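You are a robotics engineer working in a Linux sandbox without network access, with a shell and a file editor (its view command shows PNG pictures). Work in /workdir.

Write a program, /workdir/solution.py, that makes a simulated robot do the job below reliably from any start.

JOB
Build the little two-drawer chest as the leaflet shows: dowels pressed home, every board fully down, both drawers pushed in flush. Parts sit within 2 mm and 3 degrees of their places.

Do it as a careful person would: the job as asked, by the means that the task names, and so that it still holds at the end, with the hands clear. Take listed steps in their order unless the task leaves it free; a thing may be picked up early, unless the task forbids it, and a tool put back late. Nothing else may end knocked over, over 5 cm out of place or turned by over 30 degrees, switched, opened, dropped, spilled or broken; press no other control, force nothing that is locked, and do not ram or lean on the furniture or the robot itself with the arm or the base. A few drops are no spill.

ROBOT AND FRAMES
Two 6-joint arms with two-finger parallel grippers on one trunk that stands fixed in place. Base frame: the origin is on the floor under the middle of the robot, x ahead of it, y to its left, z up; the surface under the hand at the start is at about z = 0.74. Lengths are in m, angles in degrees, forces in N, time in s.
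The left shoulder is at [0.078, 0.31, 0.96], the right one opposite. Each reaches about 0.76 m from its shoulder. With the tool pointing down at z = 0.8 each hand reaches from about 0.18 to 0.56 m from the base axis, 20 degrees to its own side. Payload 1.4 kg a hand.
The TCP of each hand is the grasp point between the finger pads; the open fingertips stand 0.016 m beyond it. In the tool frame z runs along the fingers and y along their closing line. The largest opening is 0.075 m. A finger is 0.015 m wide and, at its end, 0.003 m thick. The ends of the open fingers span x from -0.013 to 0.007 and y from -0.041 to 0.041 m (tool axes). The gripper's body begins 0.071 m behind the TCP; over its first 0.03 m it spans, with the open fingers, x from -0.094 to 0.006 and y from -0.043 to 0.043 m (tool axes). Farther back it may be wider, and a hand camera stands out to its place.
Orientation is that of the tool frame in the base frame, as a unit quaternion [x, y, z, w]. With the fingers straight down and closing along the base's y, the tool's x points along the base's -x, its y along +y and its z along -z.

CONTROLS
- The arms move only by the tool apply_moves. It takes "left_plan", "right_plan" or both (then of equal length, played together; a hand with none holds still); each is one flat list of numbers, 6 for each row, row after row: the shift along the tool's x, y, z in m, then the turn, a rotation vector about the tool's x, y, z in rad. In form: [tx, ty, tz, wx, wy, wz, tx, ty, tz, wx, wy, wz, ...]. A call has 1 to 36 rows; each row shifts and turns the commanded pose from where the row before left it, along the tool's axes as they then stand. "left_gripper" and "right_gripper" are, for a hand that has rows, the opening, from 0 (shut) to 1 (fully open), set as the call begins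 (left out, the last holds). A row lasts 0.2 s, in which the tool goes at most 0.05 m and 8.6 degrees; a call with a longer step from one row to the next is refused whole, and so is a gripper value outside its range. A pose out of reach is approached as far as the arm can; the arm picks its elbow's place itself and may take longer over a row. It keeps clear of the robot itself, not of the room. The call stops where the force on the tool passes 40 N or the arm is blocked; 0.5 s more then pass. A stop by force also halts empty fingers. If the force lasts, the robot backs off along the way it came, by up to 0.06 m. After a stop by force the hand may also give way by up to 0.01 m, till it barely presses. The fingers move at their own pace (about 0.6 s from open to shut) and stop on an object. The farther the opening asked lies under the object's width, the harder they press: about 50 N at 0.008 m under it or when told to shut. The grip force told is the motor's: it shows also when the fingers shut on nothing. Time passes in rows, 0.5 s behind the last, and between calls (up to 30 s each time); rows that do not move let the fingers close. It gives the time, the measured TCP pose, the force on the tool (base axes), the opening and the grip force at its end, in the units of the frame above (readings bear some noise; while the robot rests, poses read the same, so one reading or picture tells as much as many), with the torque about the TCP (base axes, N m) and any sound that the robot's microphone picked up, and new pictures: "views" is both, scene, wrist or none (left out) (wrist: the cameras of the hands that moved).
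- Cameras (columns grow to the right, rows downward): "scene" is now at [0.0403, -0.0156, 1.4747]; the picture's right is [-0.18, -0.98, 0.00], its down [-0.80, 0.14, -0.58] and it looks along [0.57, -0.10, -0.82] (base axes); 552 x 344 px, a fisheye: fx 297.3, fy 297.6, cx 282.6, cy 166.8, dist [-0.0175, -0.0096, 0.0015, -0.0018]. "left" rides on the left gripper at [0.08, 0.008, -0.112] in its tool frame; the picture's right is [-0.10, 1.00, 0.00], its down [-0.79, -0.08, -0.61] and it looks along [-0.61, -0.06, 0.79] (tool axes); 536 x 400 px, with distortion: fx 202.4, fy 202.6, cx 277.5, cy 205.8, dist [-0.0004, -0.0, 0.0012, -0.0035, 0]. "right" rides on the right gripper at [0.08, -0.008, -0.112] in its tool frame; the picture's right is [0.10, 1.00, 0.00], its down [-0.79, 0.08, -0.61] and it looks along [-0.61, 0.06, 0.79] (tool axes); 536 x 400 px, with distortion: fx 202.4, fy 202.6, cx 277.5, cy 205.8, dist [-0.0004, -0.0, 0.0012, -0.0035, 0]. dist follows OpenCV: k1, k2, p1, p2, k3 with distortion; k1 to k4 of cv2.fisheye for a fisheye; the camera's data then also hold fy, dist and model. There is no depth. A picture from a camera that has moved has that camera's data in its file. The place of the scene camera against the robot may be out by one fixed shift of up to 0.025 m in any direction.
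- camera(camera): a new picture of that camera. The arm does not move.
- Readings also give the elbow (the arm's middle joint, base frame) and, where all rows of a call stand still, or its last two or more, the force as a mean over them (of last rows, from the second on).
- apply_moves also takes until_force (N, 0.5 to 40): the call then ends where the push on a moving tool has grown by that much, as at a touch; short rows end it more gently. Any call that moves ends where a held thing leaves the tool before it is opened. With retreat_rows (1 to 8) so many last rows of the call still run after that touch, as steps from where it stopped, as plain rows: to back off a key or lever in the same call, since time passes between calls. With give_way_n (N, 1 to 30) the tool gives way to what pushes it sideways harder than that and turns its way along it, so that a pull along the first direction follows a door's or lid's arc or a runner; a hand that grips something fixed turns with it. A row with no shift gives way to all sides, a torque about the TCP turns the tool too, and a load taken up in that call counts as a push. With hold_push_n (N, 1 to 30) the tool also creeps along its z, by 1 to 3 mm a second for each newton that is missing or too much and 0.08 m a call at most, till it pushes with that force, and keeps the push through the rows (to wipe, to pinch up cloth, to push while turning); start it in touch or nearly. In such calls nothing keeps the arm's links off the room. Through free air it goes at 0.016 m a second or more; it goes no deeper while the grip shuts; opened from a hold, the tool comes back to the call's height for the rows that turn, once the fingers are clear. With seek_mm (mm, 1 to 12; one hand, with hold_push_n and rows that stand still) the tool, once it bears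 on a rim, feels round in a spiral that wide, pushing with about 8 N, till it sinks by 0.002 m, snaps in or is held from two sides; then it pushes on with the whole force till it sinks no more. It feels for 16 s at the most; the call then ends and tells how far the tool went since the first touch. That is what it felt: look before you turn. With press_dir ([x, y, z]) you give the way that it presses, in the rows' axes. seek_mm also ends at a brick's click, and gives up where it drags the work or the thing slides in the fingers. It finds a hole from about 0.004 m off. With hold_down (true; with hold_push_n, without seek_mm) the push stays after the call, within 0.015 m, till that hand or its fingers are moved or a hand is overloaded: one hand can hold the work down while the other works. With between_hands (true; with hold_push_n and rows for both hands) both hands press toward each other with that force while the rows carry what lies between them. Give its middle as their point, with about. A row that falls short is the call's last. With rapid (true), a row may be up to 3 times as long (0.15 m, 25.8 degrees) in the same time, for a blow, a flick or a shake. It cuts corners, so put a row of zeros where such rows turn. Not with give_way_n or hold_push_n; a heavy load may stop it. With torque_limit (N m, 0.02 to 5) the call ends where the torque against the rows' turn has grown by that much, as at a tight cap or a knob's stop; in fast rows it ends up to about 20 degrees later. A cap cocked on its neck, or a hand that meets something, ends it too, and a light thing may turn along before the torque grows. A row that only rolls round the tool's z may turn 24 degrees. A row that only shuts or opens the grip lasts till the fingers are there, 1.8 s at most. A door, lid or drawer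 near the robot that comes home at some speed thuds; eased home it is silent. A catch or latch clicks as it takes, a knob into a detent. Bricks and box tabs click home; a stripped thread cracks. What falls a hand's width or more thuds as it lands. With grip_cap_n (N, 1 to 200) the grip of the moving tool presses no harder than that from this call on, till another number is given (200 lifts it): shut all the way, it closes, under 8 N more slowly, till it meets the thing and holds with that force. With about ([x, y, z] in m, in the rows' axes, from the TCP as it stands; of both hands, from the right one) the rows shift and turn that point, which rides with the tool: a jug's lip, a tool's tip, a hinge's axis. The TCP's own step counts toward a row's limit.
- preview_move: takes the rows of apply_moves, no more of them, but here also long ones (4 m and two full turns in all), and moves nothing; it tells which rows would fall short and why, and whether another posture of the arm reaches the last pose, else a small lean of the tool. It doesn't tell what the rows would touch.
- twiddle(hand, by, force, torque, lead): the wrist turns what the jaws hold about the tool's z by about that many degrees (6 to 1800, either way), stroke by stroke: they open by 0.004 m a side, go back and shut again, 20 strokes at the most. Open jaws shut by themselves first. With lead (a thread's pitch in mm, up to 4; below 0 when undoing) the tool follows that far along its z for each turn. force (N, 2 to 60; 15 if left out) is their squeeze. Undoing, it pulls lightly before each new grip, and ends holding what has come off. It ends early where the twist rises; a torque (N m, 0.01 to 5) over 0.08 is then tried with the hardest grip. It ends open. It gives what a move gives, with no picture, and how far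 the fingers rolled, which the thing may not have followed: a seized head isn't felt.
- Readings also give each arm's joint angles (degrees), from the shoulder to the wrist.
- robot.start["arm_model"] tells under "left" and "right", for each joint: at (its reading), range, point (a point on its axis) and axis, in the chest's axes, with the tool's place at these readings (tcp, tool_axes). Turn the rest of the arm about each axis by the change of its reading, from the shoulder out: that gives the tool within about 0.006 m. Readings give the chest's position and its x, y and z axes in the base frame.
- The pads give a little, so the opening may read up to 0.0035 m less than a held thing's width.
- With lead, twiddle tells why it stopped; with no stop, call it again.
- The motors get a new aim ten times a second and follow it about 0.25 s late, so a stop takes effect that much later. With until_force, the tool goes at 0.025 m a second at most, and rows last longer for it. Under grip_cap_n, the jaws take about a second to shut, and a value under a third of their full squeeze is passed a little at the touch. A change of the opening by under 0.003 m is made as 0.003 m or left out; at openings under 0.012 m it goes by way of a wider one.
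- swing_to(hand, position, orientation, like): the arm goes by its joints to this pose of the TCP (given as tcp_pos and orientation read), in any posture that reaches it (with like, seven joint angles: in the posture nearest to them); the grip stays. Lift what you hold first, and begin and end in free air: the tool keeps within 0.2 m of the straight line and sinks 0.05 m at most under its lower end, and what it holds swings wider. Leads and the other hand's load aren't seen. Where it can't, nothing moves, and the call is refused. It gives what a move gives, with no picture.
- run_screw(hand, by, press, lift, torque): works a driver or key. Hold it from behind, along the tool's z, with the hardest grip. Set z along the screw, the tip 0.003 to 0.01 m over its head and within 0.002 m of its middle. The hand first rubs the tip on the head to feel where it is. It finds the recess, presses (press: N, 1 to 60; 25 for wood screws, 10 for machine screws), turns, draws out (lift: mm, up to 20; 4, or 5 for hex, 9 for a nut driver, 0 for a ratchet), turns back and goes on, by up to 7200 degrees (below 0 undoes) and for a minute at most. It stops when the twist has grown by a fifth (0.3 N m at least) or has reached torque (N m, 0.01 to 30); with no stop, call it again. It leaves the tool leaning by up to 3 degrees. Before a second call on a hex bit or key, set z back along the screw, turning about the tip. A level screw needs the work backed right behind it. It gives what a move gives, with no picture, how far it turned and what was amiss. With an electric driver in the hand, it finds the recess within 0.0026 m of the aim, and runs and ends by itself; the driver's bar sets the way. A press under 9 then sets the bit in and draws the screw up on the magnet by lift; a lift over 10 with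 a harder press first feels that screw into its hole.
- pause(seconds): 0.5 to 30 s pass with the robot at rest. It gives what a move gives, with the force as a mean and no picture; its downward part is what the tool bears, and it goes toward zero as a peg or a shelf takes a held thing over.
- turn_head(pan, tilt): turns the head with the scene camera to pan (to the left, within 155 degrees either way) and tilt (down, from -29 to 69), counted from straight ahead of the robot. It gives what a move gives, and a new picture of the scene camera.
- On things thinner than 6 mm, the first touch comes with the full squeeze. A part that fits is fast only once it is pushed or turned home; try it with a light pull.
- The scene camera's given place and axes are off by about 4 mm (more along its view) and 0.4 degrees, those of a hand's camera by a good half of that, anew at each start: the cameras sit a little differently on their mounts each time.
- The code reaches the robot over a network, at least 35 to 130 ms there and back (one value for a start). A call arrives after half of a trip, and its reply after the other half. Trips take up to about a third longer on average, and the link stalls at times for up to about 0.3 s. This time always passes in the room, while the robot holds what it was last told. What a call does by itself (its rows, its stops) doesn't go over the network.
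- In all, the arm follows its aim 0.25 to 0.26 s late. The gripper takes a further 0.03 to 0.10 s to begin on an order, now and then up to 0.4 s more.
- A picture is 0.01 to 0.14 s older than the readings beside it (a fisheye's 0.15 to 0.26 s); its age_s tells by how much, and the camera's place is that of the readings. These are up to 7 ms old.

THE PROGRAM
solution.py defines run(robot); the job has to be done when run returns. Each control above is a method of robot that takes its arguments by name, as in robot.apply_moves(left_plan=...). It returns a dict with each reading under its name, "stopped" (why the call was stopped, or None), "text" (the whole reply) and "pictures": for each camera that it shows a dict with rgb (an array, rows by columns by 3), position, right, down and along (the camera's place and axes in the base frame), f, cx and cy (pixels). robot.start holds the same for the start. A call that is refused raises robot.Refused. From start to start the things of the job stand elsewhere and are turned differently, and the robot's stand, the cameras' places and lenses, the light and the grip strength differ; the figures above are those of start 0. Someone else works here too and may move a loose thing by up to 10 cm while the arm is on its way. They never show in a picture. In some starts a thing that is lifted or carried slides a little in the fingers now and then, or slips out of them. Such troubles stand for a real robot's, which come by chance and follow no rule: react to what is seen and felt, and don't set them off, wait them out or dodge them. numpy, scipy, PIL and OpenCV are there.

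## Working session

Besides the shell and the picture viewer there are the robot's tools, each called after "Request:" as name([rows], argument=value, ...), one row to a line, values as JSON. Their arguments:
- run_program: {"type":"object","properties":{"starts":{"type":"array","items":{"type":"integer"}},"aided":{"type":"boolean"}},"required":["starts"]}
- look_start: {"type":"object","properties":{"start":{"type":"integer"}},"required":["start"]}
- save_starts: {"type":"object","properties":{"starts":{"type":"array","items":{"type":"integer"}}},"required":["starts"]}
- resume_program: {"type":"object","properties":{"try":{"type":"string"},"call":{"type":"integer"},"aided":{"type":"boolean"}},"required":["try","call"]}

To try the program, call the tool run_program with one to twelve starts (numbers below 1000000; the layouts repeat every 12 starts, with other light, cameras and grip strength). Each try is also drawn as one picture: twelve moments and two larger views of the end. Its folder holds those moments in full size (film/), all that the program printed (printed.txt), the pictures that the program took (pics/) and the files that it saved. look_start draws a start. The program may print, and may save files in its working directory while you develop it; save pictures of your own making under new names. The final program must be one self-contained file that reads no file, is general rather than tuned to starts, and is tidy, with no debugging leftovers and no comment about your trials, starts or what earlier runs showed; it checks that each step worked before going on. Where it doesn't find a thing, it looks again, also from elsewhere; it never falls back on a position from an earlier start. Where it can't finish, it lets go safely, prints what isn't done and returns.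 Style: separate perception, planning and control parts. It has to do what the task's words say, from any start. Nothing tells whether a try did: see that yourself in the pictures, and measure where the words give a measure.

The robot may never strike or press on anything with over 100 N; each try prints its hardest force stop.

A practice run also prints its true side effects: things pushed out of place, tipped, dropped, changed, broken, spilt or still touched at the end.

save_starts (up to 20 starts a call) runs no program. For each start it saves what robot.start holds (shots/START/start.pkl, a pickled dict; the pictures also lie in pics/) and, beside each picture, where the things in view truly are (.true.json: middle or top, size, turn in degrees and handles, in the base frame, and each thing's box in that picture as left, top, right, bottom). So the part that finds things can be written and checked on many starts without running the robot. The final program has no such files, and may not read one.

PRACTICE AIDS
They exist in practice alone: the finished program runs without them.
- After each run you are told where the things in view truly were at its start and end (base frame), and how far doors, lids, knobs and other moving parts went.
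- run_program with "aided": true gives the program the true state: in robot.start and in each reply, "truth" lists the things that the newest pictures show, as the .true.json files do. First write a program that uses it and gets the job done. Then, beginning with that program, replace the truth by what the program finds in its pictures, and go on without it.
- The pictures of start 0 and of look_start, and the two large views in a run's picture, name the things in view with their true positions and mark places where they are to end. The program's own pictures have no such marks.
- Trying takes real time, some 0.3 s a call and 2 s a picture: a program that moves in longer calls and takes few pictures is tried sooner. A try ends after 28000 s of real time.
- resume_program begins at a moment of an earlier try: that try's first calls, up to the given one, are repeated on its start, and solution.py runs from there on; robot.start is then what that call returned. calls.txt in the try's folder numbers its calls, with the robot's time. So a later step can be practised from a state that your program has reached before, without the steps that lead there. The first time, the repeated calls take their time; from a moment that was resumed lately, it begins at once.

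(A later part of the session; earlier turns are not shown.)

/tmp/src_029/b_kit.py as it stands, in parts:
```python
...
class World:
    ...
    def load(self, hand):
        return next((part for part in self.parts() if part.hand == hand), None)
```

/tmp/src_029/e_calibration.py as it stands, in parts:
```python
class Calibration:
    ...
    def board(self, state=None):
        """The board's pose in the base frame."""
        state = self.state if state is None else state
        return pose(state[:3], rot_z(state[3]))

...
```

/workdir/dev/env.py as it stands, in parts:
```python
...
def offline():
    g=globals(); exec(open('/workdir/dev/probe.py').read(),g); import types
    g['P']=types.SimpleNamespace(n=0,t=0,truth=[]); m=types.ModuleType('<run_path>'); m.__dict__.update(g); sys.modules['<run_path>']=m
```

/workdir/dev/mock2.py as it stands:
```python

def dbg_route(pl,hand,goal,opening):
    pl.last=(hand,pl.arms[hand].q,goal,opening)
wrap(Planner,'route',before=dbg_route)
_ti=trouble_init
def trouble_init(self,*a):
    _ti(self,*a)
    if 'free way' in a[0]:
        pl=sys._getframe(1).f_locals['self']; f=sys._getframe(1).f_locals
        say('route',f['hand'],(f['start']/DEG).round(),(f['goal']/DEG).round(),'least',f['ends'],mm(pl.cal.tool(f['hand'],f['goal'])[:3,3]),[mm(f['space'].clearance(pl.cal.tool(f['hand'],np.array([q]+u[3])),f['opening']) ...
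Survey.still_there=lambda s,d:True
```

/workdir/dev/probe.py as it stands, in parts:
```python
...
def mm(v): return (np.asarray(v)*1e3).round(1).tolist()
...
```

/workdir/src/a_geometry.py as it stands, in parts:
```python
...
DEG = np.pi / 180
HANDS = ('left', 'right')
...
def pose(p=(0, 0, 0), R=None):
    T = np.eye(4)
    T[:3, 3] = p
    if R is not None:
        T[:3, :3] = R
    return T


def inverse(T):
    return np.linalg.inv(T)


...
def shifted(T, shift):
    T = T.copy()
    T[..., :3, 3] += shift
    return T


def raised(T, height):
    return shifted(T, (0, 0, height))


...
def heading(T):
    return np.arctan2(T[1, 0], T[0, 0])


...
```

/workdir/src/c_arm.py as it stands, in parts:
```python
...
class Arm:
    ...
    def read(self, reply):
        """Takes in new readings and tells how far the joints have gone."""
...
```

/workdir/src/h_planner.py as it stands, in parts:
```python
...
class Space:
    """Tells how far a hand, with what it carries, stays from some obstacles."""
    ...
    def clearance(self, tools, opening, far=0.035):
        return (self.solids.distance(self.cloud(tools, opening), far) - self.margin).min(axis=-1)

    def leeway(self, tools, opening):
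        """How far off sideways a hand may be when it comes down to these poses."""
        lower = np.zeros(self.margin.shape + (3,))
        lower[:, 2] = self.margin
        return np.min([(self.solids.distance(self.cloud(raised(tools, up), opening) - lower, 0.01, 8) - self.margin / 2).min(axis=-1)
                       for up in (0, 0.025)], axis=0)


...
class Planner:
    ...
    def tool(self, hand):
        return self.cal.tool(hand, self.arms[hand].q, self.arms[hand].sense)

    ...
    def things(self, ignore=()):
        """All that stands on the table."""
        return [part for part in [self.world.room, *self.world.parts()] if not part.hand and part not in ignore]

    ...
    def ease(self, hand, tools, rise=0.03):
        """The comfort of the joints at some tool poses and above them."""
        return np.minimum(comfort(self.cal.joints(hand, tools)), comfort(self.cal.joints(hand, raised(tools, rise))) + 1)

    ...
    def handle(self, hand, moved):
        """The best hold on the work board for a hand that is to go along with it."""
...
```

```bash
cd /workdir; cat src/j_survey.py src/c_arm.py; cat dev/hooks.py
```

```text
# ======================================================================================
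# The job: finding the board and the loose parts
# ======================================================================================

BOARD_LEVEL = 0.749
DRAWER_AREA = (-0.185, 0.3, -0.37, 0.37)
DOWEL_AREA = (-0.2, 0.42, -0.42, 0.42)
# Tool places (x, y toward the hand's side, z) and attitudes (swing, tilt, roll) for the first pictures.
FIRST_VIEWS = [(-0.03, 0.1, 0.2, 0, 15, 0), (0, 0.06, 0.17, 0, 25, 50), (-0.02, 0.12, 0.16, 0, 20, -50),
               (-0.05, 0.08, 0.15, 30, 25, 0), (-0.03, 0.12, 0.16, -25, 25, 0)]


class Survey:
    """Finds out where the board, the hands and the loose parts are."""

    def __init__(self, rig):
        self.rig, self.world, self.cal, self.plan = rig, rig.world, rig.cal, rig.plan

    def begin(self):
        self.rig.follow({hand: np.linspace(self.rig.arms[hand].q, parked(hand), 8)[1:] for hand in HANDS}, 0.04)
        self.overview()
        for hand in HANDS:
            self.calibrate(hand)

    def scene(self):
        """A scene picture that is fitted to the board, and the board's pose as this camera has it."""
        for pan, tilt in ((6, 55), (0, 50), (18, 58), (-10, 60)):
            picture = Picture(self.rig.call('turn_head', pan=pan, tilt=tilt)['pictures']['scene'])
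            rough = find_board(picture, BOARD_LEVEL)
            if rough is not None:
                self.world.room = self.world.room or make_room(rough[0, 3])
                picture.pose, picture.cov = inverse(rough) @ picture.given, spread(15, 15, 15, 0.8, 0.8, 0.8)
                known = [part for part in self.world.parts() if not part.lost and not part.hand]
                picture.blockers = [self.world.room]
                refine([picture], known, [], picture.blockers)
                if picture.sound:
                    board = picture.given @ inverse(picture.pose)
                    return picture, pose([*board[:2, 3], BOARD_LEVEL], rot_z(heading(board)))
        raise Trouble('the work board is not in sight')

    def overview(self):
        """Places the board and the drawers by the scene camera."""
        picture, board = self.scene()
        self.cal.set_board(board, 15 * MM, 1.2 * DEG)
        self.add_drawers(picture)

    def relocate(self):
        """Finds the parts that are no longer where they were: from near by, or else over the whole board."""
        self.rig.park(*HANDS)
        for part in self.world.lost():
            if part not in self.world.drawers:
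                self.look_for(part)
        self.rig.park(*HANDS)
        picture = self.scene()[0]
        self.world.drawers = [drawer for drawer in self.world.drawers if drawer not in self.world.lost()]
        self.add_drawers(picture)
        for part in self.world.lost():
            if not self.recognise(picture, part, 0.5):
                raise Trouble(f'the {part.name} is nowhere to be seen')

    def look_for(self, part):
        """Looks from well above at the place that a lost part was taken from, and at the one where it was last."""
        for place in (part.taken_from, part.pose):
            part.pose, points = place, apply(place, part.shell(0.03))
            part.doubt(4 * RESTING)
            picture = self.look_at(points, np.ones(len(points)), floor=0.14)
            if not part.lost or picture and picture.sound and self.recognise(picture, part, 0.65):
                return

    def recognise(self, picture, part, share):
        """Tries a lost part in a picture at all places to which it may have gone or leant, and tells if it was found."""
        places = [shifted(part.pose, (x, y, 0)) for x, y in itertools.product(np.arange(-0.1, 0.11, 0.025), repeat=2)]
        places += [part.pose @ pose((x, 0, 0), rot_x(lean * DEG)) for x in (0, -0.015, 0.015) for lean in (-10, 10, -22, 22)]
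        place = track_down(picture, part, self.world.besides(part), places, spread(10, 10, 3, 2, 2, 8), share)
        if place is not None:
            part.pose, part.lost = place, False
            part.doubt(spread(3, 3, 3, 1, 1, 2))
        return place is not None

    def shift_board(self, board, shift, turn):
        self.world.room.pose = inverse(board) @ self.cal.board() @ self.world.room.pose
        self.cal.set_board(board, shift, turn)
        self.rig.carry()

    def add_drawers(self, picture):
        masks = []
        for _ in range(4):
            picture.solids, picture.free = Solids(self.world.parts() + masks), None
            place = spot_drawer(picture, DRAWER_AREA) if len(self.world.drawers) < 2 else None
            if place is None:
                break
            drawer = make_drawer(place)
            drawer.doubt(spread(5, 5, 2, 1.5, 1.5, 4))
            (self.world.drawers if confirm(picture, drawer, self.world.parts()) else masks).append(drawer)
            drawer.rest(0)
            drawer.stir(2)

    def calibrate(self, hand):
        side = 1 if hand == 'left' else -1
        sound, offsets = 0, []
        for x, y, z, swing, tilt, roll in FIRST_VIEWS:
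            place = np.array([x, side * y, z])
            outward = unit((place - apply(inverse(self.cal.board()), SHOULDER[hand])) * [1, 1, 0])
            R = tool_axes(np.arctan2(outward[1], outward[0]) - side * swing * DEG, tilt * DEG, roll * DEG)
            tools = np.array([pose(place - back * outward, R) for back in np.arange(0, 0.25, 0.01)])
            reachable = joint_room(self.cal.joints(hand, tools)) > 3 * DEG
            if reachable.any():
                self.rig.travel(hand, tools[reachable.argmax()], FULL_OPENING)
                picture = self.rig.look(hand)[0][0]
                sound += picture.sound
                offsets.append(spot_fingers(picture, self.rig.arms[hand].width, self.cal.fingers[hand]))
        self.rig.park(hand)
        offsets = [offset for offset in offsets if offset is not None]
        if sound < 3 or not offsets:
            raise Trouble(f'the {hand} camera does not make out the board and the fingers')
        self.cal.fingers[hand] = self.cal.fingers[hand] @ step_pose(np.median(offsets, axis=0))

    def look_at(self, points, weights, floor=0.0):
        """Takes the picture that shows most of some weighted points, with the fingers over a floor; None if no hand can look there."""
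        views = {hand: self.plan.view(hand, points, weights, floor) for hand in HANDS}
        hand = max(HANDS, key=lambda hand: views[hand][1])
        if views[hand][0] is None:
            return None
        self.rig.go(hand, views[hand][0])
        return self.rig.look(hand)[0][0]

    def watch(self, part, way):
        """Posts the free hand where its camera shows the chest and a held part on its way there."""
        hand = other(part.hand)
        tool = self.plan.vantage(hand, part, way)[0]
        if tool is not None:
            self.rig.travel(hand, tool)
            self.rig.onlooker = hand
        self.rig.look(part.hand)

    def inspect(self, part):
        """Measures how a part stands on the chest, and tells if it was seen."""
        views = {hand: self.plan.vantage(hand, part) for hand in HANDS}
        hand = min(HANDS, key=lambda hand: views[hand][1])
        if views[hand][0] is None:
            raise Trouble(f'no hand can look at the {part.name}')
        self.rig.go(hand, views[hand][0])
        part.stir(0.5)
        return part in self.rig.look(hand)[1]

    def update_dowels(self, picture, area=DOWEL_AREA):
        """Strikes out the loose dowels that a picture does not show where it should, and enters the new ones."""
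        if not picture.sound:
            return
        counts = picture.counts
        for dowel in self.world.loose_dowels():
            looked, found = counts.get(dowel, (0, 0))
            if looked >= 10 and found < 0.45 * looked:
                self.world.dowels.remove(dowel)
        picture.solids, picture.free = Solids(self.world.parts() + picture.blockers[1:]), None
        for place in spot_dowels([picture], self.plan.things(), area):
            dowel = make_dowel(place)
            dowel.doubt(spread(1, 1, 3, 3, 3, 1) if stands(dowel) else spread(2, 2, 0.4, 2, 2, 8))
            if confirm(picture, dowel, self.world.parts()) and stands_out(picture, dowel):
                axis, eye = apply(dowel.pose, [[0, 0, z] for z in (-0.008, 0, 0.008)]), picture.pose[:3, 3]
                twice = self.world.dowels and np.isfinite(Solids(self.world.dowels).cast(eye, axis - eye)[0]).any()
                # Next to a drawer, wood counts as a dowel only if the drawer itself has been made out.
                walled = any(Solids([drawer]).distance(axis).min() < (0.002 if looked < 1.7 * found else 0.02)
                             for drawer, (looked, found) in counts.items() if drawer in self.world.drawers)
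                fitted = Solids([self.world.chest.pegs()]).distance(axis + np.linspace(0, 0.03, 7)[:, None, None] * unit(eye - axis)).min() < 0.005
                if not (twice or walled or fitted) and Solids(self.world.parts()).distance(axis).max() > 0.002:
                    self.world.dowels.append(dowel)

    def still_there(self, dowel):
        """Takes another look at a loose dowel, and strikes it out unless it shows."""
        points = apply(dowel.pose, dowel.shell()) + 0.002 * UP
        picture = self.look_at(points, np.ones(len(points)))
        if picture is not None and not stands_out(picture, dowel):
            self.world.dowels.remove(dowel)
        return dowel in self.world.dowels

    def find_dowels(self, wanted, near=None, views=12):
        """Looks round, first near the holder or a given point, until so many loose dowels are known."""
        points, open_ = resting_places(self.plan.things(), 0.008, DOWEL_AREA)
        points = points[open_]
        middle = np.c_[np.clip(points[:, 0], -0.12, 0.3), np.full(len(points), HOLDER_Y * MM)] if near is None else near[:2]
        weights = np.exp(-np.linalg.norm(points[:, :2] - middle, axis=1) / 0.05) * np.where(points[:, 2] > 0.03, 0.1, 1)
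        for _ in range(views):
            if len(self.world.loose_dowels()) >= wanted:
                break
            some = self.plan.random.choice(len(points), 700, p=weights / weights.sum())
            picture = self.look_at(points[some], np.ones(len(some)))
            if picture is None:
                weights[some] *= 0.1
            else:
                weights *= 1.02 - np.minimum(1, 1.5 * sight(picture, points)[1])
                self.update_dowels(picture)


# ======================================================================================
# The arms: kinematics in the robot's base frame, and the shape of a hand
# ======================================================================================

SHOULDER = {'left': np.array([0.06, 0.3, 0.96]), 'right': np.array([0.06, -0.3, 0.96])}
SHOULDER_OUT, UPPER_ARM, FOREARM, FOREARM_BEND, WRIST = 0.0191, 0.264, 0.2531, 0.2398, 0.0748
TOOL = np.array([0.0441, 0, 0.1654])
JOINT_LOW = np.array([-120, -60, 36, -81, -80, -110]) * DEG
JOINT_HIGH = np.array([120, 105, 165, 81, 80, 110]) * DEG
STIFFNESS = np.array([350, 350, 350, 20, 20, 20.0])
STICKING = np.array([0.06, 0.28, 0.1, 0.45, 0.4, 0.38]) * DEG
FULL_OPENING = 0.075
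TIP = 0.016


def chain(q, hand):
    """The joints' places and axes, and the tool's pose."""
    R1 = rot_z(q[0])
    R2, R3, R4 = R1 @ rot_y(q[1]), R1 @ rot_y(q[1] + q[2] - FOREARM_BEND), R1 @ rot_y(q[1] + q[2] + q[3])
    R6 = R4 @ rot_x(q[4]) @ rot_z(q[5])
    shoulder = SHOULDER[hand] + SHOULDER_OUT * R1[:, 0]
    elbow = shoulder + UPPER_ARM * R2[:, 2]
    wrist = elbow + FOREARM * R3[:, 2]
    hub = wrist + WRIST * R4[:, 2]
    places = np.array([SHOULDER[hand], shoulder, elbow, wrist, hub, hub])
    axes = np.array([R1[:, 2], R1[:, 1], R1[:, 1], R1[:, 1], R4[:, 0], R6[:, 2]])
    return places, axes, pose(hub + R6 @ TOOL, R6)


def forward(q, hand):
    return chain(q, hand)[2]


def jacobian(q, hand, point=(0, 0, 0)):
    """Shift and turn (base axes) of a point of the tool for a turn of each joint."""
    places, axes, tool = chain(q, hand)
    return np.vstack([np.cross(axes, apply(tool, point) - places).T, axes.T])


def backward(T, hand):
    """Joint angles for one or many tool poses; NaN beyond the arm's length."""
    R = T[..., :3, :3]
    hub = T[..., :3, 3] - R @ TOOL - SHOULDER[hand]
    q0 = np.arctan2(hub[..., 1], hub[..., 0])
    c, s = np.cos(q0)[..., None], np.sin(q0)[..., None]
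    ahead, aside = c * R[..., 0, :] + s * R[..., 1, :], c * R[..., 1, :] - s * R[..., 0, :]
    pitch = np.arctan2(ahead[..., 2], R[..., 2, 2]) % (2 * np.pi)
    out = np.hypot(hub[..., 0], hub[..., 1]) - SHOULDER_OUT - WRIST * np.sin(pitch)
    up = hub[..., 2] - WRIST * np.cos(pitch)
    cosine = (out ** 2 + up ** 2 - UPPER_ARM ** 2 - FOREARM ** 2) / (2 * UPPER_ARM * FOREARM)
    bend = np.where(np.abs(cosine) < 1, np.arccos(np.clip(cosine, -1, 1)), np.nan)
    q1 = np.arctan2(out, up) - np.arctan2(FOREARM * np.sin(bend), UPPER_ARM + FOREARM * np.cos(bend))
    q2 = bend + FOREARM_BEND
    return np.stack([q0, q1, q2, pitch - q1 - q2, -np.arcsin(np.clip(aside[..., 2], -1, 1)),
                     np.arctan2(aside[..., 0], aside[..., 1])], axis=-1)


def read_joints(reply, hand):
    """Joint angles that agree best with the rounded readings of joints, elbow and tool."""
    angles = reply[hand + '_joint angles']
    side = -1 if hand == 'left' else 1
    q = np.array([side * angles[0], angles[1], angles[3], angles[4], side * (angles[5] - 90), side * angles[6]]) * DEG
    places, axes, tool = chain(q, hand)
    elbow = np.cross(axes, places[2] - places).T * [1, 1, 0, 0, 0, 0]
    turn = Rotation.from_quat(reply[hand + '_orientation']).as_matrix() @ tool[:3, :3].T
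    J = np.vstack([np.eye(6), jacobian(q, hand), elbow[:2]])
    gap = np.r_[np.zeros(6), reply[hand + '_tcp_pos'] - tool[:3, 3], rotvec(turn), (reply[hand + '_elbow'] - places[2])[:2]]
    weight = 1 / np.r_[[0.04 * DEG] * 6, [0.06 * MM] * 3, [0.05 * DEG] * 3, [0.12 * MM] * 2]
    return q + np.linalg.lstsq(J * weight[:, None], gap * weight, rcond=None)[0]


def joint_room(q):
    """How far the nearest joint is from its limit; negative if beyond it or out of reach."""
    return np.nan_to_num(np.minimum(q - JOINT_LOW, JOINT_HIGH - q), nan=-1.0).min(axis=-1)


def skeleton(q, hand):
    """Points along an arm's two long links, and then along its wrist and hand."""
    places, _, tool = chain(q, hand)
    joints = np.vstack([places[1:5], apply(tool, [[-0.044, 0, -0.04]])])
    return np.vstack([np.linspace(joints[:-1], joints[1:], 6, axis=1).reshape(-1, 3), apply(tool, [[0.07, 0, -0.125]])])


def elbow_room(one, another):
    """How much more room than they need the long links of two skeletons leave for the other arm."""
    gaps = np.linalg.norm(one[:, None] - another, axis=2)
    return min(gaps[:12].min(), gaps[:, :12].min()) - 0.125


def tool_axes(azimuth, tilt, roll=0.0):
    """Fingers down, tilted forward toward the azimuth with the camera underneath, then rolled."""
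    return rot_z(azimuth) @ rot_y(-tilt) @ np.diag([-1.0, 1, -1]) @ rot_z(roll)


# Along a finger, in millimetres: z in the tool frame, x of its back edge, its thickness.
FINGER = np.array([(16, -6, 3), (12, -10, 3.7), (8, -13.5, 4.5), (0, -20.5, 6.2), (-10, -30, 9.5), (-20, -41, 12.5),
                   (-32, -58, 16), (-42, -80, 19), (-54, -94, 23), (-68, -94, 25)])
FINGER_FRONT = 6
HAND_BOXES = [(-94, 7, -44, 44, -101, -68, BLACK), (-76, -12, -32, 32, -200, -101, BLACK),
              (-12, 70, -10, 10, -134, -122, BLACK), (66, 100, -22, 22, -138, -114, BLACK), (72, 92, -22, 22, -114, -104, BLACK)]


def hand_boxes(width):
    """Boxes round a hand that is open this wide."""
    half = width / MM / 2
    boxes = list(HAND_BOXES)
    for (z1, front, thin), (z0, back, thick) in zip(FINGER[:-1], FINGER[1:]):
        outer, edge = half + (thin + thick) / 2, (front + back) / 2
        boxes += [(edge, FINGER_FRONT, low, high, z0, z1, BLACK) for low, high in ((half, outer), (-outer, -half))]
    return boxes


def make_hand(hand, width, at):
    part = Part(hand + ' hand', hand_boxes(width), at=at, edges=False)
    part.hand = hand
    return part


def make_fingertips(width, at):
    """The ends of both fingers, as their camera sees them."""
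    half = width / MM / 2 + 0.4
    corners = np.array([(x, half + y, z) for z, back, thick in ((16, -5.5, 2.75), (2, -18.5, 5.5))
                        for x in (back, 5.2) for y in (0, thick)])
    return Part('fingertips', rounds=[(corners * [1, side, 1], BLACK) for side in (1, -1)], at=at)


class Arm:
    """One arm: its readings, its command, the side of its gears' play, and the sag of its joints."""

    def __init__(self, hand, reply):
        self.hand = hand
        self.q = self.command = read_joints(reply, hand)
        self.command_known = True
        self.sense, self.sag = np.zeros(6), np.zeros(6)
        self.read(reply)

    def read(self, reply):
        """Takes in new readings and tells how far the joints have gone."""
        before, self.q = self.q, read_joints(reply, self.hand)
        moved = self.q - before
        self.sense = np.clip(self.sense + moved / (0.12 * DEG) * (np.abs(moved) > 0.07 * DEG), -1, 1)
        lead = self.command - self.q
        self.sag = np.clip(self.sag, lead - 1.3 * STICKING, lead + 1.3 * STICKING)
        self.width, self.force = reply[self.hand + '_width'], reply[self.hand + '_wrist_force']
        self.gripping = self.width > 0.001 and reply[self.hand + '_grasp_force'] > 5
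        return np.linalg.norm(moved)
def show(d): return mm(d.pose[:3,3])
def pose_txt(T): return mm(T[:3,3]),(rotvec(T[:3,:3])/DEG).round(1).tolist()
def rel(s,p): return pose_txt(inverse(s.world.chest.pose)@p.pose)
def hooks():
    for n in ('lay_out','hand_over','insert','drive'):
        wrap(Dowelling,n,before=lambda s,*a,n=n:say('==',n,*[(d.hand,mm(d.grip[:3,3]),d.grip[:3,2].round(2).tolist(),mm(s.overlap(d))) for d in a[:1]],*a[1:2]))
    for n in ('pick','nudge'):
        wrap(Dowelling,n,before=lambda s,d,c,*a,n=n:say('==',n,show(d),true_of(d)[0],c.hand,round(c.score,1),*a,'known',len(s.world.loose_dowels()),'empty',len(s.empty)))
    wrap(Survey,'find_dowels',lambda s,r,*a,**k:say('dowels',[(show(d),true_of(d)[0]) for d in s.world.loose_dowels()]))
    wrap(Rig,'set_fingers',lambda s,r,h,o,**k:say('fingers',h[0],mm(o),mm(r),'tip',mm(apply(s.tool(h),TIP_MIDDLE))))
    wrap(Rig,'press',lambda s,r,h,*a,**k:say('press',h[0],a,r,P.force[h],mm(apply(s.tool(h),TIP_MIDDLE)),[pose_txt(d.pose) for d in s.world.parts() if d.hand]))
    wrap(Bench,'take',before=lambda s,p,c,*a:say('== take',p.name,pose_txt(p.pose),true_of(p),c.hand,round(c.score,1),mm(c.tool[:3,3]),c.tool[:3,2].round(2)))
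    wrap(Bench,'pass_on',before=lambda s,p,c:say('== pass_on',p.name,c.hand,round(c.score,1),mm(c.tool[:3,3]),c.tool[:3,2].round(2)))
    wrap(Bench,'set_down',before=lambda s,p,T:say('== set_down',p.name,pose_txt(T)))
    wrap(Bench,'hover',lambda s,r,p,*a,**k:say('hover',p.name,rel(s,p),true_of(p),'q',(s.rig.arms[p.hand].q/DEG).round().tolist()))
    wrap(Bench,'push_down',before=lambda s,p,f:say('== push_down',mm(p),f))
    wrap(Carcass,'misfit',lambda s,r,p,*a:say('== misfit',p.name,mm(r),rel(s,p),true_of(p),'chest',pose_txt(s.chest.pose),true_of(s.chest)))
    wrap(Carcass,'lower',lambda s,r,p,pl,h,*a:say('lower',p.name,mm(h),'stays',mm(r),rel(s,p),P.force[p.hand]))
    wrap(Planner,'vantage',lambda s,r,h,p,*a:say('vantage',h[0],p.name,mm(r[1]),r[0] is not None and mm((r[0]@inverse(s.cal.fingers[h]))[:3,3])))
    wrap(Survey,'relocate',lambda s,r:say('== relocated',[(p.name,pose_txt(p.pose)) for p in s.world.drawers+[s.world.top]]),lambda s:say('== relocate',[p.name for p in s.world.parts() if p.lost]))
    wrap(Drawers,'push',before=lambda s,p,proud:say('== push',mm(proud),rel(s,p),true_of(p),true_of(s.chest)))
    wrap(Drawers,'pull',before=lambda s,p:say('== pull',rel(s,p),true_of(p),true_of(s.chest)))
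    wrap(Chest,'join',before=lambda s,p,T:say('== join',p.name,pose_txt(inverse(s.pose)@p.pose),true_of(p),pose_txt(s.pose),true_of(s)))
    wrap(Bench,'slide_board',lambda s,r,g:say('== slid',mm(g[:2,3]),mm(s.cal.board()[:2,3]),true_board() is not None and pose_txt(true_board())))
    wrap(Rig,'glide',lambda s,r,h,*a,**k:[say('glide',d.name,pose_txt(inverse(s.world.chest.pose)@d.pose) if d.name=='drawer' else mm(apply(inverse(s.world.chest.pose)@d.pose,BACK_FEET)-np.array([0.057,0,0.092])),P.force[h]) for d in s.world.parts() if d.hand==h and d.name in ('drawer','back') and len(a)>1 and a[1]<0.005])
    wrap(Rig,'follow',lambda s,r,paths,*a,**k:len(paths)==2 and s.world.room and say('both',[mm(s.tool(h)[:3,3]) for h in HANDS],P.force))
    wrap(Rig,'move',lambda s,r,h,*a,**k:r or say('wary',h[0],mm(s.tool(h)[:3,3])))
    wrap(Job,'next_stop',lambda s,r,g,*a:say('next_stop',mm(g[:2,3]),r is not None and mm(r[:2,3]),[round(s.rig.plan.handle(h,np.eye(4)).score,1) for h in HANDS]))
    wrap(Job,'recover',before=lambda s:say('== recover','' if sys.exc_info()[0] is Trouble else traceback.format_exc()))
    wrap(Survey,'recognise',lambda s,r,pic,p,*a:say('== recognise',p.name,pic.hand,r,pose_txt(p.pose),true_of(p)))
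    wrap(Survey,'still_there',lambda s,r,d:say('== still_there',show(d),r))
    wrap(Rig,'forget_command',before=lambda s,*h:len(h)==1 and sys._getframe(2).f_code.co_name=='move' and say('DESYNC',h,((s.arms[h[0]].command-s.arms[h[0]].q)/DEG).round(1)))
def stages(robot,names,ck=None):
    instrument(robot); hooks(); name=''
    try:
        job=load(ck) if ck else Job(P)
        if not ck: job.survey.begin()
        for name in names:
            (getattr(job,name) if isinstance(name,str) else lambda:name(job))(); name=getattr(name,'__name__',name); keep(job,name); print(name,P.n,round(P.t),end='; ')
    except Exception: say(traceback.format_exc()); print('FAILED',name,traceback.format_exc()[-200:])
    finally: finish()
```

```bash
cd /workdir; cat dev/env.py; grep -n "def cast" -A32 src/d_vision.py; grep -n "HANDLES" -B22 -A6 src/g_grips.py | head -70; grep -n "def plumb" -A10 src/g_grips.py; grep -n "def standing_grips" -A10 src/g_grips.py;  grep -n "def axial_grip" -A10 src/g_grips.py; grep -n "def free_end_grips" -A14 src/g_grips.py
```

```text
import glob as _g
for _f in sorted(_g.glob('/workdir/src/[a-z]_*.py'))+['/workdir/dev/dbg.py']: exec(compile(open(_f).read(),_f,'exec'))
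def offline():
    g=globals(); exec(open('/workdir/dev/probe.py').read(),g); import types
    g['P']=types.SimpleNamespace(n=0,t=0,truth=[]); m=types.ModuleType('<run_path>'); m.__dict__.update(g); sys.modules['<run_path>']=m
87:    def cast(self, origin, rays):
88-        """For each ray the depth of the first hit, the box (-1 for none) and its face."""
89-        shape = rays.shape[:-1]
90-        rays = rays.reshape(-1, 3).astype(np.float32)
91-        start = np.einsum('bji,bj->bi', self.axes, origin - self.middle)
92-        enters, leave = [], np.inf
93-        for axis in range(3):
94-            slope = 1 / (rays @ self.axes[:, :, axis].T.astype(np.float32) + np.float32(1e-9))
95-            middle = -start[:, axis].astype(np.float32) * slope
96-            reach = self.half[:, axis].astype(np.float32) * np.abs(slope)
97-            enters.append(middle - reach)
98-            leave = np.minimum(leave, middle + reach)
99-        enter = np.maximum(np.maximum(enters[0], enters[1]), enters[2])
100-        enter[(enter > leave) | (enter < 0.02)] = np.inf
101-        box = enter.argmin(axis=1)
102-        row = np.arange(len(box))
103-        depth = enter[row, box]
104-        face = np.argmax([e[row, box] for e in enters], axis=0)
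105-        none = np.isinf(depth)
106-        return depth.reshape(shape), np.where(none, -1, box).reshape(shape), np.where(none, 0, face).reshape(shape)
107-
108-    def distance(self, points, far=0.04, steep=1.0):
109-        """Signed distance of each point from the nearest box, up to a limit; heights count steep times."""
110-        flat = points.reshape(-1, 3).astype(np.float32)
111-        order = np.argsort(flat[:, 1])
112-        x, y, z = ordered = np.ascontiguousarray(flat[order].T)
113-        least = np.full(len(flat), far, np.float32)
114-        reach = np.einsum('bij,bj->bi', np.abs(self.axes), self.half) + far
115-        low, high = self.middle - reach, self.middle + reach
116-        for b in np.flatnonzero(np.all((high > ordered.min(axis=1)) & (low < ordered.max(axis=1)), axis=1)):
117-            i, j = np.searchsorted(y, np.float32([low[b, 1], high[b, 1]]))
118-            near = i + np.flatnonzero((z[i:j] < high[b, 2]) & (x[i:j] > low[b, 0]) & (x[i:j] < high[b, 0]))
119-            beyond = np.abs(self.axes[b].T @ (ordered[:, near] - self.middle[b][:, None])) - self.half[b][:, None]
143-def touches(point, way, tilts=(0, 10, 20, 30)):
144-    """Ways to put the tips of the shut fingers to a point, for pushing along a direction."""
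145-    turns = [tool_axes(azimuth * DEG, tilt * DEG, roll * DEG)
146-             for azimuth in range(-90, 91, 15) for tilt in tilts for roll in (-90, -45, 0, 45, 90)]
147-    return Grips(0.0, [(pose(point - R @ TIP_MIDDLE - way * np.abs(R[:, 0] @ way) * 0.006, R), 8 * (R[:, 2] @ way - 1)) for R in turns])
148-
149-
150-def front_touches(point):
151-    """Ways to lay the broad end of the shut fingers across a point of the chest's front."""
152-    turns = [(tool_axes(0, tilt * DEG, roll * DEG), tilt) for tilt in (22, 28, 34, 40, 46) for roll in (-90, 90)]
153-    edges = [TIP_MIDDLE + [0, np.sign(R[0, 1]) * FINGER[0, 2] * MM, 0] for R, _ in turns]
154-    return Grips(0.0, [(pose(point - R @ edge, R), -abs(tilt - 30) / 20) for (R, tilt), edge in zip(turns, edges)])
155-
156-
157-UPRIGHT_GRIPS = wall_grips((-31, 0, 75), (19, 0, 75), 20, 15)
158-BACK_GRIPS = wall_grips((-100, 0, 73), (100, 0, 73), 18, 3, tilts=(-12, 0, 12, 20, 28, 34, 40))
159-TOP_GRIPS = wall_grips((61.5, -60, 40), (61.5, 60, 40), 20, 12)
160-FRONT_GRIPS = wall_grips((4, -25, 73), (4, 25, 73), 18, 8)
161-DRAWER_GRIPS = (FRONT_GRIPS + wall_grips((116.2, -25, 63), (116.2, 25, 63), 18, 5)
162-                + wall_grips((35, -52.6, 63), (85, -52.6, 63), 18, 5) + wall_grips((35, 52.6, 63), (85, 52.6, 63), 18, 5))
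163-KNOB_GRIPS = wall_grips((-18, 0, 47), (-17, 0, 47), 11, 17, tilts=(28, 36, 44, 52))
164-# What each hand can take hold of to slide the work board: the dowel holder, and the pairs of clips.
165:HANDLES = {'right': [wall_grips((-105, HOLDER_Y, 11.3), (105, HOLDER_Y, 11.3), 8, 30, tilts=(0, 10, 20, 30), leans=(0, -7, 7))],
166-           'left': [wall_grips((side * x - 5, y, 16), (side * x + 5, y, 16), 7, 2 * half + 12, tilts=(0, 6, 12, 16, 20, 24), spacing=5)
167-                    for y, x, half in RACKS for side in (-1, 1)]}
70:def plumb(tool, grip, foot):
71-    """The tool pose near a given one at which the held dowel stands upright with its foot at a point."""
72-    axis = tool[:3, :3] @ grip[:3, 2]
73-    turn = np.cross(axis, [0, 0, -1])
74-    R = rot_about(turn / np.sinc(np.arccos(np.clip(-axis[2], -1, 1)) / np.pi)) @ tool[:3, :3]
75-    return pose(foot - R @ apply(grip, DOWEL_END), R)
76-
77-
78-def clamped(grip, lengthwise):
79-    """A dowel's pose in the tool frame once the shut fingers have drawn it in line, with z toward its free end."""
80-    axis = np.array([0.0, 1, 0]) if lengthwise else unit(grip[:3, 2] * [1, 0, 1])
56:def standing_grips(point, overlap, leans):
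57-    """Ways to hold a dowel by its upper end while it stands with its middle at a point; the first lean is the best."""
58-    return Grips(0.02, [(tool, -abs(lean - leans[0]) / 5) for lean in leans
59-                        for tool in spun(pose(point) @ FLIP) @ inverse(axial_grip(lean * DEG, overlap))])
60-
61-
62-def free_end_grips(place):
63-    """Ways to take a lying dowel that leave one of its ends free."""
64-    middle, axis = place[:3, 3], place[:3, 2]
65-    turns = [(way, tilt, tool_axes(np.arctan2(way[1], way[0]), tilt * DEG)) for way in (axis, -axis) for tilt in (0, 8, 16)]
66-    return Grips(0.018, [(tips_at(middle + 0.0045 * way - [0, 0, PAD_DEPTH], R, FINGER_FRONT * MM), -abs(tilt - 5) / 20)
40:def axial_grip(lean, overlap):
41-    """Pose in the tool frame of a dowel that is held by so much of its length, with its z pointing out."""
42-    R = rot_y(lean)
43-    pad = TIP_MIDDLE - [0.002, 0, 0.007]
44-    return pose(pad + R[:, 2] * (((TIP_CORNERS - pad) @ R[:, 2]).max() + DOWEL_END[2] - overlap), R)
45-
46-
47-def spun(T, count=24):
48-    """A pose turned about its own z by equal steps."""
49-    return np.array([T @ pose(R=rot_z(a)) for a in np.linspace(0, 2 * np.pi, count, endpoint=False)])
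50-
62:def free_end_grips(place):
63-    """Ways to take a lying dowel that leave one of its ends free."""
64-    middle, axis = place[:3, 3], place[:3, 2]
65-    turns = [(way, tilt, tool_axes(np.arctan2(way[1], way[0]), tilt * DEG)) for way in (axis, -axis) for tilt in (0, 8, 16)]
66-    return Grips(0.018, [(tips_at(middle + 0.0045 * way - [0, 0, PAD_DEPTH], R, FINGER_FRONT * MM), -abs(tilt - 5) / 20)
67-                         for way, tilt, R in turns])
68-
69-
70-def plumb(tool, grip, foot):
71-    """The tool pose near a given one at which the held dowel stands upright with its foot at a point."""
72-    axis = tool[:3, :3] @ grip[:3, 2]
73-    turn = np.cross(axis, [0, 0, -1])
74-    R = rot_about(turn / np.sinc(np.arccos(np.clip(-axis[2], -1, 1)) / np.pi)) @ tool[:3, :3]
75-    return pose(foot - R @ apply(grip, DOWEL_END), R)
76-
```

```bash
cd /workdir; cat dev/mock.py; cat dev/probe.py | head -90
```

```text
# usage: python3 dev/mock.py layouts... : runs solution.py (dev build) against a kinematic stand-in
import sys,os,pickle
exec(compile(open('/workdir/solution.py').read(),'/workdir/solution.py','exec'))
LAY=pickle.load(open('/tmp/lay.pkl','rb'))
class Mock:
    class Refused(Exception): pass
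    def __init__(s,st):
        s.B,s.T,A,s.seats=LAY[st]; s.q={h:A[h]['q'] for h in HANDS}; s.w={h:0.075 for h in HANDS}; s.t=0; s.shut=0.006; s.sink=0.012
        s.start=s.reply(); s.start['pictures']={h:s.pic(h) for h in HANDS}
    def pic(s,h):
        T=forward(s.q[h],h)@s.seats[h]
        return dict(rgb=np.zeros((400,536,3),np.uint8),f=202,cx=277,cy=205,position=T[:3,3],right=T[:3,0],down=T[:3,1],along=T[:3,2])
    def reply(s):
        r={'t':s.t,'stopped':None,'truth':[]}
        for h in HANDS:
            pl,_,T=chain(s.q[h],h); q=s.q[h]/DEG; sd=-1 if h=='left' else 1
            r.update({h+'_tcp_pos':T[:3,3],h+'_orientation':Rotation.from_matrix(T[:3,:3]).as_quat(),h+'_elbow':pl[2],h+'_width':s.w[h],h+'_wrist_force':[0,0,0],h+'_grasp_force':0,
              h+'_joint angles':[sd*q[0],q[1],0,q[2],q[3],sd*q[4]+90,sd*q[5]]})
        return r
    def apply_moves(s,**k):
        out={}
        for h in HANDS:
            if h+'_plan' in k:
                rows=np.reshape(k[h+'_plan'],(-1,6)); T=forward(s.q[h],h)
                assert 1<=len(rows)<=36 and np.all(np.isfinite(rows)),rows
                if np.linalg.norm(rows[:,:3],axis=1).max()>0.05 or np.linalg.norm(rows[:,3:],axis=1).max()>8.6*DEG: raise s.Refused('long row')
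                if 'hold_push_n' in k: rows=np.vstack([rows,np.r_[np.array(k['press_dir'])*s.sink,0,0,0]]); out['heard']='snap'
                for row in rows:
                    T=T@step_pose(row); q=backward(T,h)
                    if joint_room(q)<-4.5*DEG or apply(T,np.array([[.1,y,-.138] for y in (-.022,.022)]))[:,0].min()<0.155 and 0.1<abs(T[1,3])<0.45: out[h+' hand out of reach']=str(q/DEG); break
                    s.q[h]=q
                if h+'_gripper' in k: s.w[h]=k[h+'_gripper']*0.075 or s.shut
        s.t+=0.2*len(rows)+0.6; return {**s.reply(),**out}
    def swing_to(s,**k): s.t+=0.8; return s.reply()
    def pause(s,seconds): s.t+=seconds; return s.reply()
def m_begin(sv):
    r=P.robot; w=sv.world; sv.cal.set_board(r.B,0,0); w.room=make_room(r.B[0,3])
    sv.rig.follow({h:np.linspace(sv.rig.arms[h].q,parked(h),8)[1:] for h in HANDS},0.04)
    for t in r.T:
        if 'drawer' in t['name']: w.drawers.append(make_drawer(inverse(r.B)@pose([*t['centre'][:2],0.749],rot_z((t['yaw']+90)*DEG))@pose([-0.0495,0,0])))
def m_find(sv,*a,**k):
    r=P.robot
    for t in r.T:
        if 'dowel' in t['name'] and not t.get('given'):
            t['given']=1; T=pose(t['centre'],rot_z((t['yaw']+90)*DEG)@rot_y(np.pi/2*(t['tilt']>45))); table=t['foot_top_z'][0]<0.747
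            T[2,3]=0.744 if table else 0.753 if t['tilt']>45 else T[2,3]
            sv.world.dowels.append(make_dowel(inverse(sv.cal.board() if table else r.B)@T))
def m_look(rig,*hands):
    rig.hold_still(*hands); return [None],rig.world.parts()
def m_grip(b,hand,*widths): 
    P.robot.shut=widths[0]-0.001
    if len(widths)==2 and abs(P.robot.dowel.pose[:3,2]@b.rig.tool(hand)[:3,1])>0.9: P.robot.shut=0.028
wrap(Dowelling,'clamp',before=lambda s,h,d:setattr(P.robot,'dowel',d))
def m_nudged(dw,r,d,push):
    d.pose=shifted(d.pose,0.55*(push.end-push.tool)[:3,3]); say('stroke',mm((push.end-push.tool)[:3,3]),'tilt',round(np.arccos(-push.tool[2,2])/DEG),(dw.plan.cal.joints(push.hand,push.tool)/DEG).round())
    if d not in dw.world.dowels: dw.world.dowels.append(d)
wrap(Dowelling,'nudge',m_nudged); wrap(Carcass,'mount',before=lambda s,p,g,pegs:setattr(P.robot,'sink',pegs-0.008))
wrap(Carcass,'thread',before=lambda s,*a:setattr(P.robot,'sink',0.008))
wrap(Carcass,'misfit',before=lambda s,p,g,*a:setattr(p,'pose',s.chest.pose@g))
after_look=lambda *a:None
_course=Rig.course; Rig.course=lambda s,h,g,force=0,**k:_course(s,h,g,**k)
Survey.begin=m_begin; Survey.find_dowels=m_find; Survey.update_dowels=lambda *a:None; Rig.look=m_look; wrap(Bench,'grip',before=m_grip)
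if os.path.exists('/workdir/dev/mock2.py'): exec(open('/workdir/dev/mock2.py').read())
keep=lambda *a:None; true_board=lambda:P.robot.B
for st in map(int,sys.argv[1:]):
    sys.stdout.flush()
    if os.fork()==0:
        os.makedirs(f'/tmp/mock{st}',exist_ok=True); os.chdir(f'/tmp/mock{st}'); os.system('rm -f log.txt'); print('layout',st,end=': ')
        run(Mock(st)); sys.stdout.flush(); os._exit(0)
    os.wait()
import types,traceback
def register():
    m=types.ModuleType(Part.__module__); m.__dict__.update(globals()); sys.modules[Part.__module__]=m
def strip(r):
    o=dict(r); o.pop('text',None)
    if 'pictures' in o: o['pictures']={c:{k:v for k,v in p.items() if k!='rgb'} for c,p in o['pictures'].items()}
    return o
LOGF=None
def say(*a):
    global LOGF
    LOGF=LOGF or open('log.txt','a'); print(f'[{P.n} {P.t:.0f}s]',*a,file=LOGF,flush=True)
class Probe:
    def __init__(s,robot): s.robot=robot; s.start=robot.start; s.Refused=robot.Refused; s.n=0; s.t=0; s.log=[('start',{},strip(s.start))]; s.truth={}; s.note(s.start); s.looks=0
    def note(s,r):
        s.t=r.get('t',s.t); s.force={h:np.round(r.get(h+'_wrist_force',[0,0,0])).astype(int).tolist() for h in HANDS}
        if 'truth' in r: s.truth=r['truth']
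    def __getattr__(s,name):
        if name.startswith('__'): raise AttributeError(name)
        def f(**k):
            s.n+=1; r=getattr(s.robot,name)(**k); s.log.append((name,k,strip(r))); s.note(r)
            odd={a:b for a,b in r.items() if a=='heard' or ' hand' in a or 'went since' in a or (a=='stopped' and b)}
            if odd: say('  !',odd)
            return r
        return f
class Pk(pickle.Pickler):
    def persistent_id(s,o): return 'robot' if isinstance(o,Probe) else None
class Un(pickle.Unpickler):
    def persistent_id(s,o): return None
    def persistent_load(s,i): return P
def keep(job,name):
    register(); f=open(name+'.ck','wb'); Pk(f).dump((job,P.n)); f.close(); say('checkpoint',name)
def load(name):
    register(); job,P.n=Un(open('/workdir/runs/'+name+'.ck','rb')).load(); return job
def mm(v): return (np.asarray(v)*1e3).round(1).tolist()
def true_board():
    tb=[t for t in P.truth if 'work board' in t['name']]
    if tb: P.B=pose([tb[0]['centre'][0],tb[0]['centre'][1],0.749],rot_z((tb[0]['yaw']+90)*DEG))
    return P.__dict__.get('B')
def true_of(part):
    B=true_board(); key=part.name.split()[-1].replace('chest','plinth'); ts=[t for t in P.truth if key in t['name']]
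    if B is None or not ts: return None,
    cs=[apply(inverse(B),t['centre']) for t in ts]; i=int(np.argmin([np.linalg.norm(c-part.pose[:3,3]) for c in cs]))
    return mm(cs[i]),float(round(ts[i]['yaw']-heading(B)/DEG+90,1)),ts[i]['tilt']
def wrap(cls,name,after=None,before=None):
    f=getattr(cls,name)
    def g(self,*a,**k):
        if before: before(self,*a,**k)
        r=f(self,*a,**k)
        if after: after(self,r,*a,**k)
        return r
    setattr(cls,name,g)
def after_look(rig,r,*hands):
    os.makedirs('ov',exist_ok=True)
    for p in r[0]:
        cv2.imwrite(f'ov/{P.n:04d}_{p.hand[0]}.jpg',overlay(p,2,txt=f'{P.n} {p.hand}'),[1,88])
    c=r[0][0].counts; tr=[(int((p.outline.trust>0.4).sum()),len(p.outline.trust)) for p in r[0]]
    say('look',''.join(h[0] for h in hands),tr,'unseen',[(p.name,c[p]) for p in c if c[p][0]>=10 and p not in r[1]],*[('held',c[p],mm(p.grip[:3,3]),p.grip[:3,2].round(2).tolist()) for p in c if p.hand])
def after_settle(rig,r,hand,goal,point=TIP_MIDDLE,*a,**k): say('settle',hand[0],mm(apply(rig.tool(hand),point)-apply(goal,point)))
_seek=seek
def seek(pictures,part,others):
    r=_seek(pictures,part,others)
    if r is not None: say('  stray',part.name,pictures[0].counts[part],mm(r[:3,3]-part.pose[:3,3]),round(np.linalg.norm(step_between(r,part.pose)[3:])/DEG,1))
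    return r
def trouble_init(self,*a): Exception.__init__(self,*a); say('TROUBLE',*a)
def instrument(robot):
    global P
    P=Probe(robot); wrap(Rig,'look',after_look); wrap(Rig,'settle',after_settle); Trouble.__init__=trouble_init
    return P
def finish():
    pickle.dump(P.log,open('log.pkl','wb')); print('calls',P.n,'t',P.t,'cpu',round(time.process_time()))
```

```bash
cd /workdir; cat > /tmp/t.py <<'E'
exec(open('/workdir/dev/env.py').read()); offline()
for run_ in ('030_start100/stand_uprights','030_start100/set_dowels'):
    j=load(run_); here=j.rig.cal.board(); print(run_,mm(here[:2,3]),mm(j.origin[:2,3]),[(mm(d.pose[:3,3]),round(heading(d.pose)/DEG)) for d in j.world.drawers])
    pl=j.rig.plan
    for L in np.arange(0,0.07,0.006):
        moved=inverse(here)@shifted(here,[-L,0,0])
        out=[]
        for h in HANDS:
            c=pl.handle(h,moved)
            if c.tool is None: out.append(None); continue
            end=moved@c.tool
            out.append((round(c.score,1),mm(c.tool[:2,3]),'ease',round(float(pl.ease(h,c.tool)),1),round(float(pl.ease(h,end)),1),'room',mm(Space([j.world.room]).clearance(raised(end,0.03),c.opening)),'lee',mm(Space(pl.things()).leeway(c.tool,c.opening))))
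        print(round(L*1e3),*out)
E
python3 /tmp/t.py
```

```text
030_start100/stand_uprights [429.1, 200.0] [492.7, 198.0] [([-176.8, -320.8, -0.1], 13), ([50.4, -330.2, 0.3], 106)]
0 (np.float64(-0.0), [-41.7, 185.0], 'ease', 0.0, 0.0, 'room', 28.5, 'lee', 5.4) (np.float64(-0.6), [-58.0, -178.0], 'ease', 0.0, 0.0, 'room', 28.5, 'lee', 5.1)
6 (np.float64(-0.0), [-41.7, 185.0], 'ease', 0.0, 0.0, 'room', 28.5, 'lee', 5.4) (np.float64(-0.6), [-58.0, -178.0], 'ease', 0.0, 0.0, 'room', 28.5, 'lee', 5.1)
12 (np.float64(-0.0), [-41.7, 185.0], 'ease', 0.0, 0.0, 'room', 28.5, 'lee', 5.4) (np.float64(-0.6), [-58.0, -178.0], 'ease', 0.0, 0.0, 'room', 28.5, 'lee', 5.1)
18 (np.float64(-0.0), [-41.7, 185.0], 'ease', 0.0, 0.0, 'room', 28.5, 'lee', 5.4) (np.float64(-0.6), [-58.0, -178.0], 'ease', 0.0, 0.0, 'room', 28.5, 'lee', 5.1)
24 (np.float64(-0.0), [-41.7, 185.0], 'ease', 0.0, 0.0, 'room', 28.5, 'lee', 5.4) (np.float64(-0.6), [-58.0, -178.0], 'ease', 0.0, 0.0, 'room', 27.9, 'lee', 5.1)
30 (np.float64(-0.0), [-41.7, 185.0], 'ease', 0.0, 0.0, 'room', 28.5, 'lee', 5.4) (np.float64(-2.9), [-58.0, -178.0], 'ease', 0.0, 0.0, 'room', 21.9, 'lee', 5.1)
36 (np.float64(-0.0), [-41.7, 185.0], 'ease', 0.0, 0.0, 'room', 28.5, 'lee', 5.4) (np.float64(-3.1), [-68.4, -178.0], 'ease', 0.0, 0.0, 'room', 24.2, 'lee', 1.8)
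42 (np.float64(-0.0), [-41.7, 185.0], 'ease', 0.0, 0.0, 'room', 28.5, 'lee', 5.4) (np.float64(-9.2), [-31.7, -178.0], 'ease', 0.0, 0.0, 'room', 28.5, 'lee', -0.2)
48 (np.float64(-0.0), [-41.7, 185.0], 'ease', 0.0, 0.0, 'room', 28.5, 'lee', 5.4) (np.float64(-9.2), [-31.7, -178.0], 'ease', 0.0, 0.0, 'room', 28.5, 'lee', -0.2)
54 (np.float64(-0.0), [-41.7, 185.0], 'ease', 0.0, 0.0, 'room', 28.5, 'lee', 5.4) (np.float64(-9.2), [-31.7, -178.0], 'ease', 0.0, 0.0, 'room', 24.2, 'lee', -0.2)
60 (np.float64(-0.0), [-41.7, 185.0], 'ease', 0.0, 0.0, 'room', 28.5, 'lee', 5.4) (np.float64(-14.3), [-8.0, -178.0], 'ease', 0.0, 0.0, 'room', 27.5, 'lee', -1.5)
66 (np.float64(-0.0), [-41.7, 185.0], 'ease', 0.0, 0.0, 'room', 28.2, 'lee', 5.4) (np.float64(-14.7), [-18.6, -178.0], 'ease', 0.0, 0.0, 'room', 25.3, 'lee', -1.6)
030_start100/set_dowels [429.1, 199.7] [492.7, 198.0] [([-176.9, -320.8, -0.1], 13), ([50.7, -329.9, 0.3], 106)]
0 (np.float64(-1.4), [-80.5, 322.0], 'ease', 0.0, 0.0, 'room', 27.5, 'lee', 2.6) (np.float64(-0.6), [-58.0, -178.0], 'ease', 0.0, 0.0, 'room', 28.5, 'lee', 4.6)
6 (np.float64(-4.5), [-80.5, 322.0], 'ease', 0.0, 0.0, 'room', 21.6, 'lee', 2.6) (np.float64(-0.6), [-58.0, -178.0], 'ease', 0.0, 0.0, 'room', 28.5, 'lee', 4.6)
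12 (np.float64(-9.6), [78.3, 322.0], 'ease', -0.2, 0.0, 'room', 28.5, 'lee', -0.3) (np.float64(-0.6), [-58.0, -178.0], 'ease', 0.0, 0.0, 'room', 28.5, 'lee', 4.6)
18 (np.float64(-9.6), [78.3, 322.0], 'ease', -0.2, 0.0, 'room', 28.5, 'lee', -0.3) (np.float64(-0.6), [-58.0, -178.0], 'ease', 0.0, 0.0, 'room', 28.5, 'lee', 4.6)
24 (np.float64(-9.6), [78.3, 322.0], 'ease', -0.2, 0.0, 'room', 28.5, 'lee', -0.3) (np.float64(-0.6), [-58.0, -178.0], 'ease', 0.0, 0.0, 'room', 27.9, 'lee', 4.6)
30 (np.float64(-9.6), [78.3, 322.0], 'ease', -0.2, 0.0, 'room', 28.5, 'lee', -0.3) (np.float64(-2.9), [-58.0, -178.0], 'ease', 0.0, 0.0, 'room', 21.9, 'lee', 4.6)
36 (np.float64(-9.6), [78.3, 322.0], 'ease', -0.2, 0.0, 'room', 28.5, 'lee', -0.3) (np.float64(-3.3), [-68.4, -178.0], 'ease', 0.0, 0.0, 'room', 24.2, 'lee', 1.7)
42 (np.float64(-9.6), [78.3, 322.0], 'ease', -0.2, 0.0, 'room', 28.5, 'lee', -0.3) (np.float64(-4.2), [-31.7, -178.0], 'ease', 0.0, 0.0, 'room', 28.5, 'lee', 1.3)
48 (np.float64(-9.6), [78.3, 322.0], 'ease', -0.2, 0.0, 'room', 28.5, 'lee', -0.3) (np.float64(-4.2), [-31.7, -178.0], 'ease', 0.0, 0.0, 'room', 28.5, 'lee', 1.3)
54 (np.float64(-9.6), [78.3, 322.0], 'ease', -0.2, 0.0, 'room', 28.5, 'lee', -0.3) (np.float64(-4.2), [-31.7, -178.0], 'ease', 0.0, 0.0, 'room', 24.2, 'lee', 1.3)
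60 (np.float64(-9.6), [78.3, 322.0], 'ease', -0.2, 0.0, 'room', 28.5, 'lee', -0.3) (np.float64(-9.6), [-2.8, -176.1], 'ease', -1.2, 0.0, 'room', 28.5, 'lee', 0.2)
66 (np.float64(-9.6), [78.3, 322.0], 'ease', -0.2, 0.0, 'room', 28.5, 'lee', -0.3) (np.float64(-9.6), [-2.8, -176.1], 'ease', -1.2, 0.0, 'room', 28.5, 'lee', 0.2)
```

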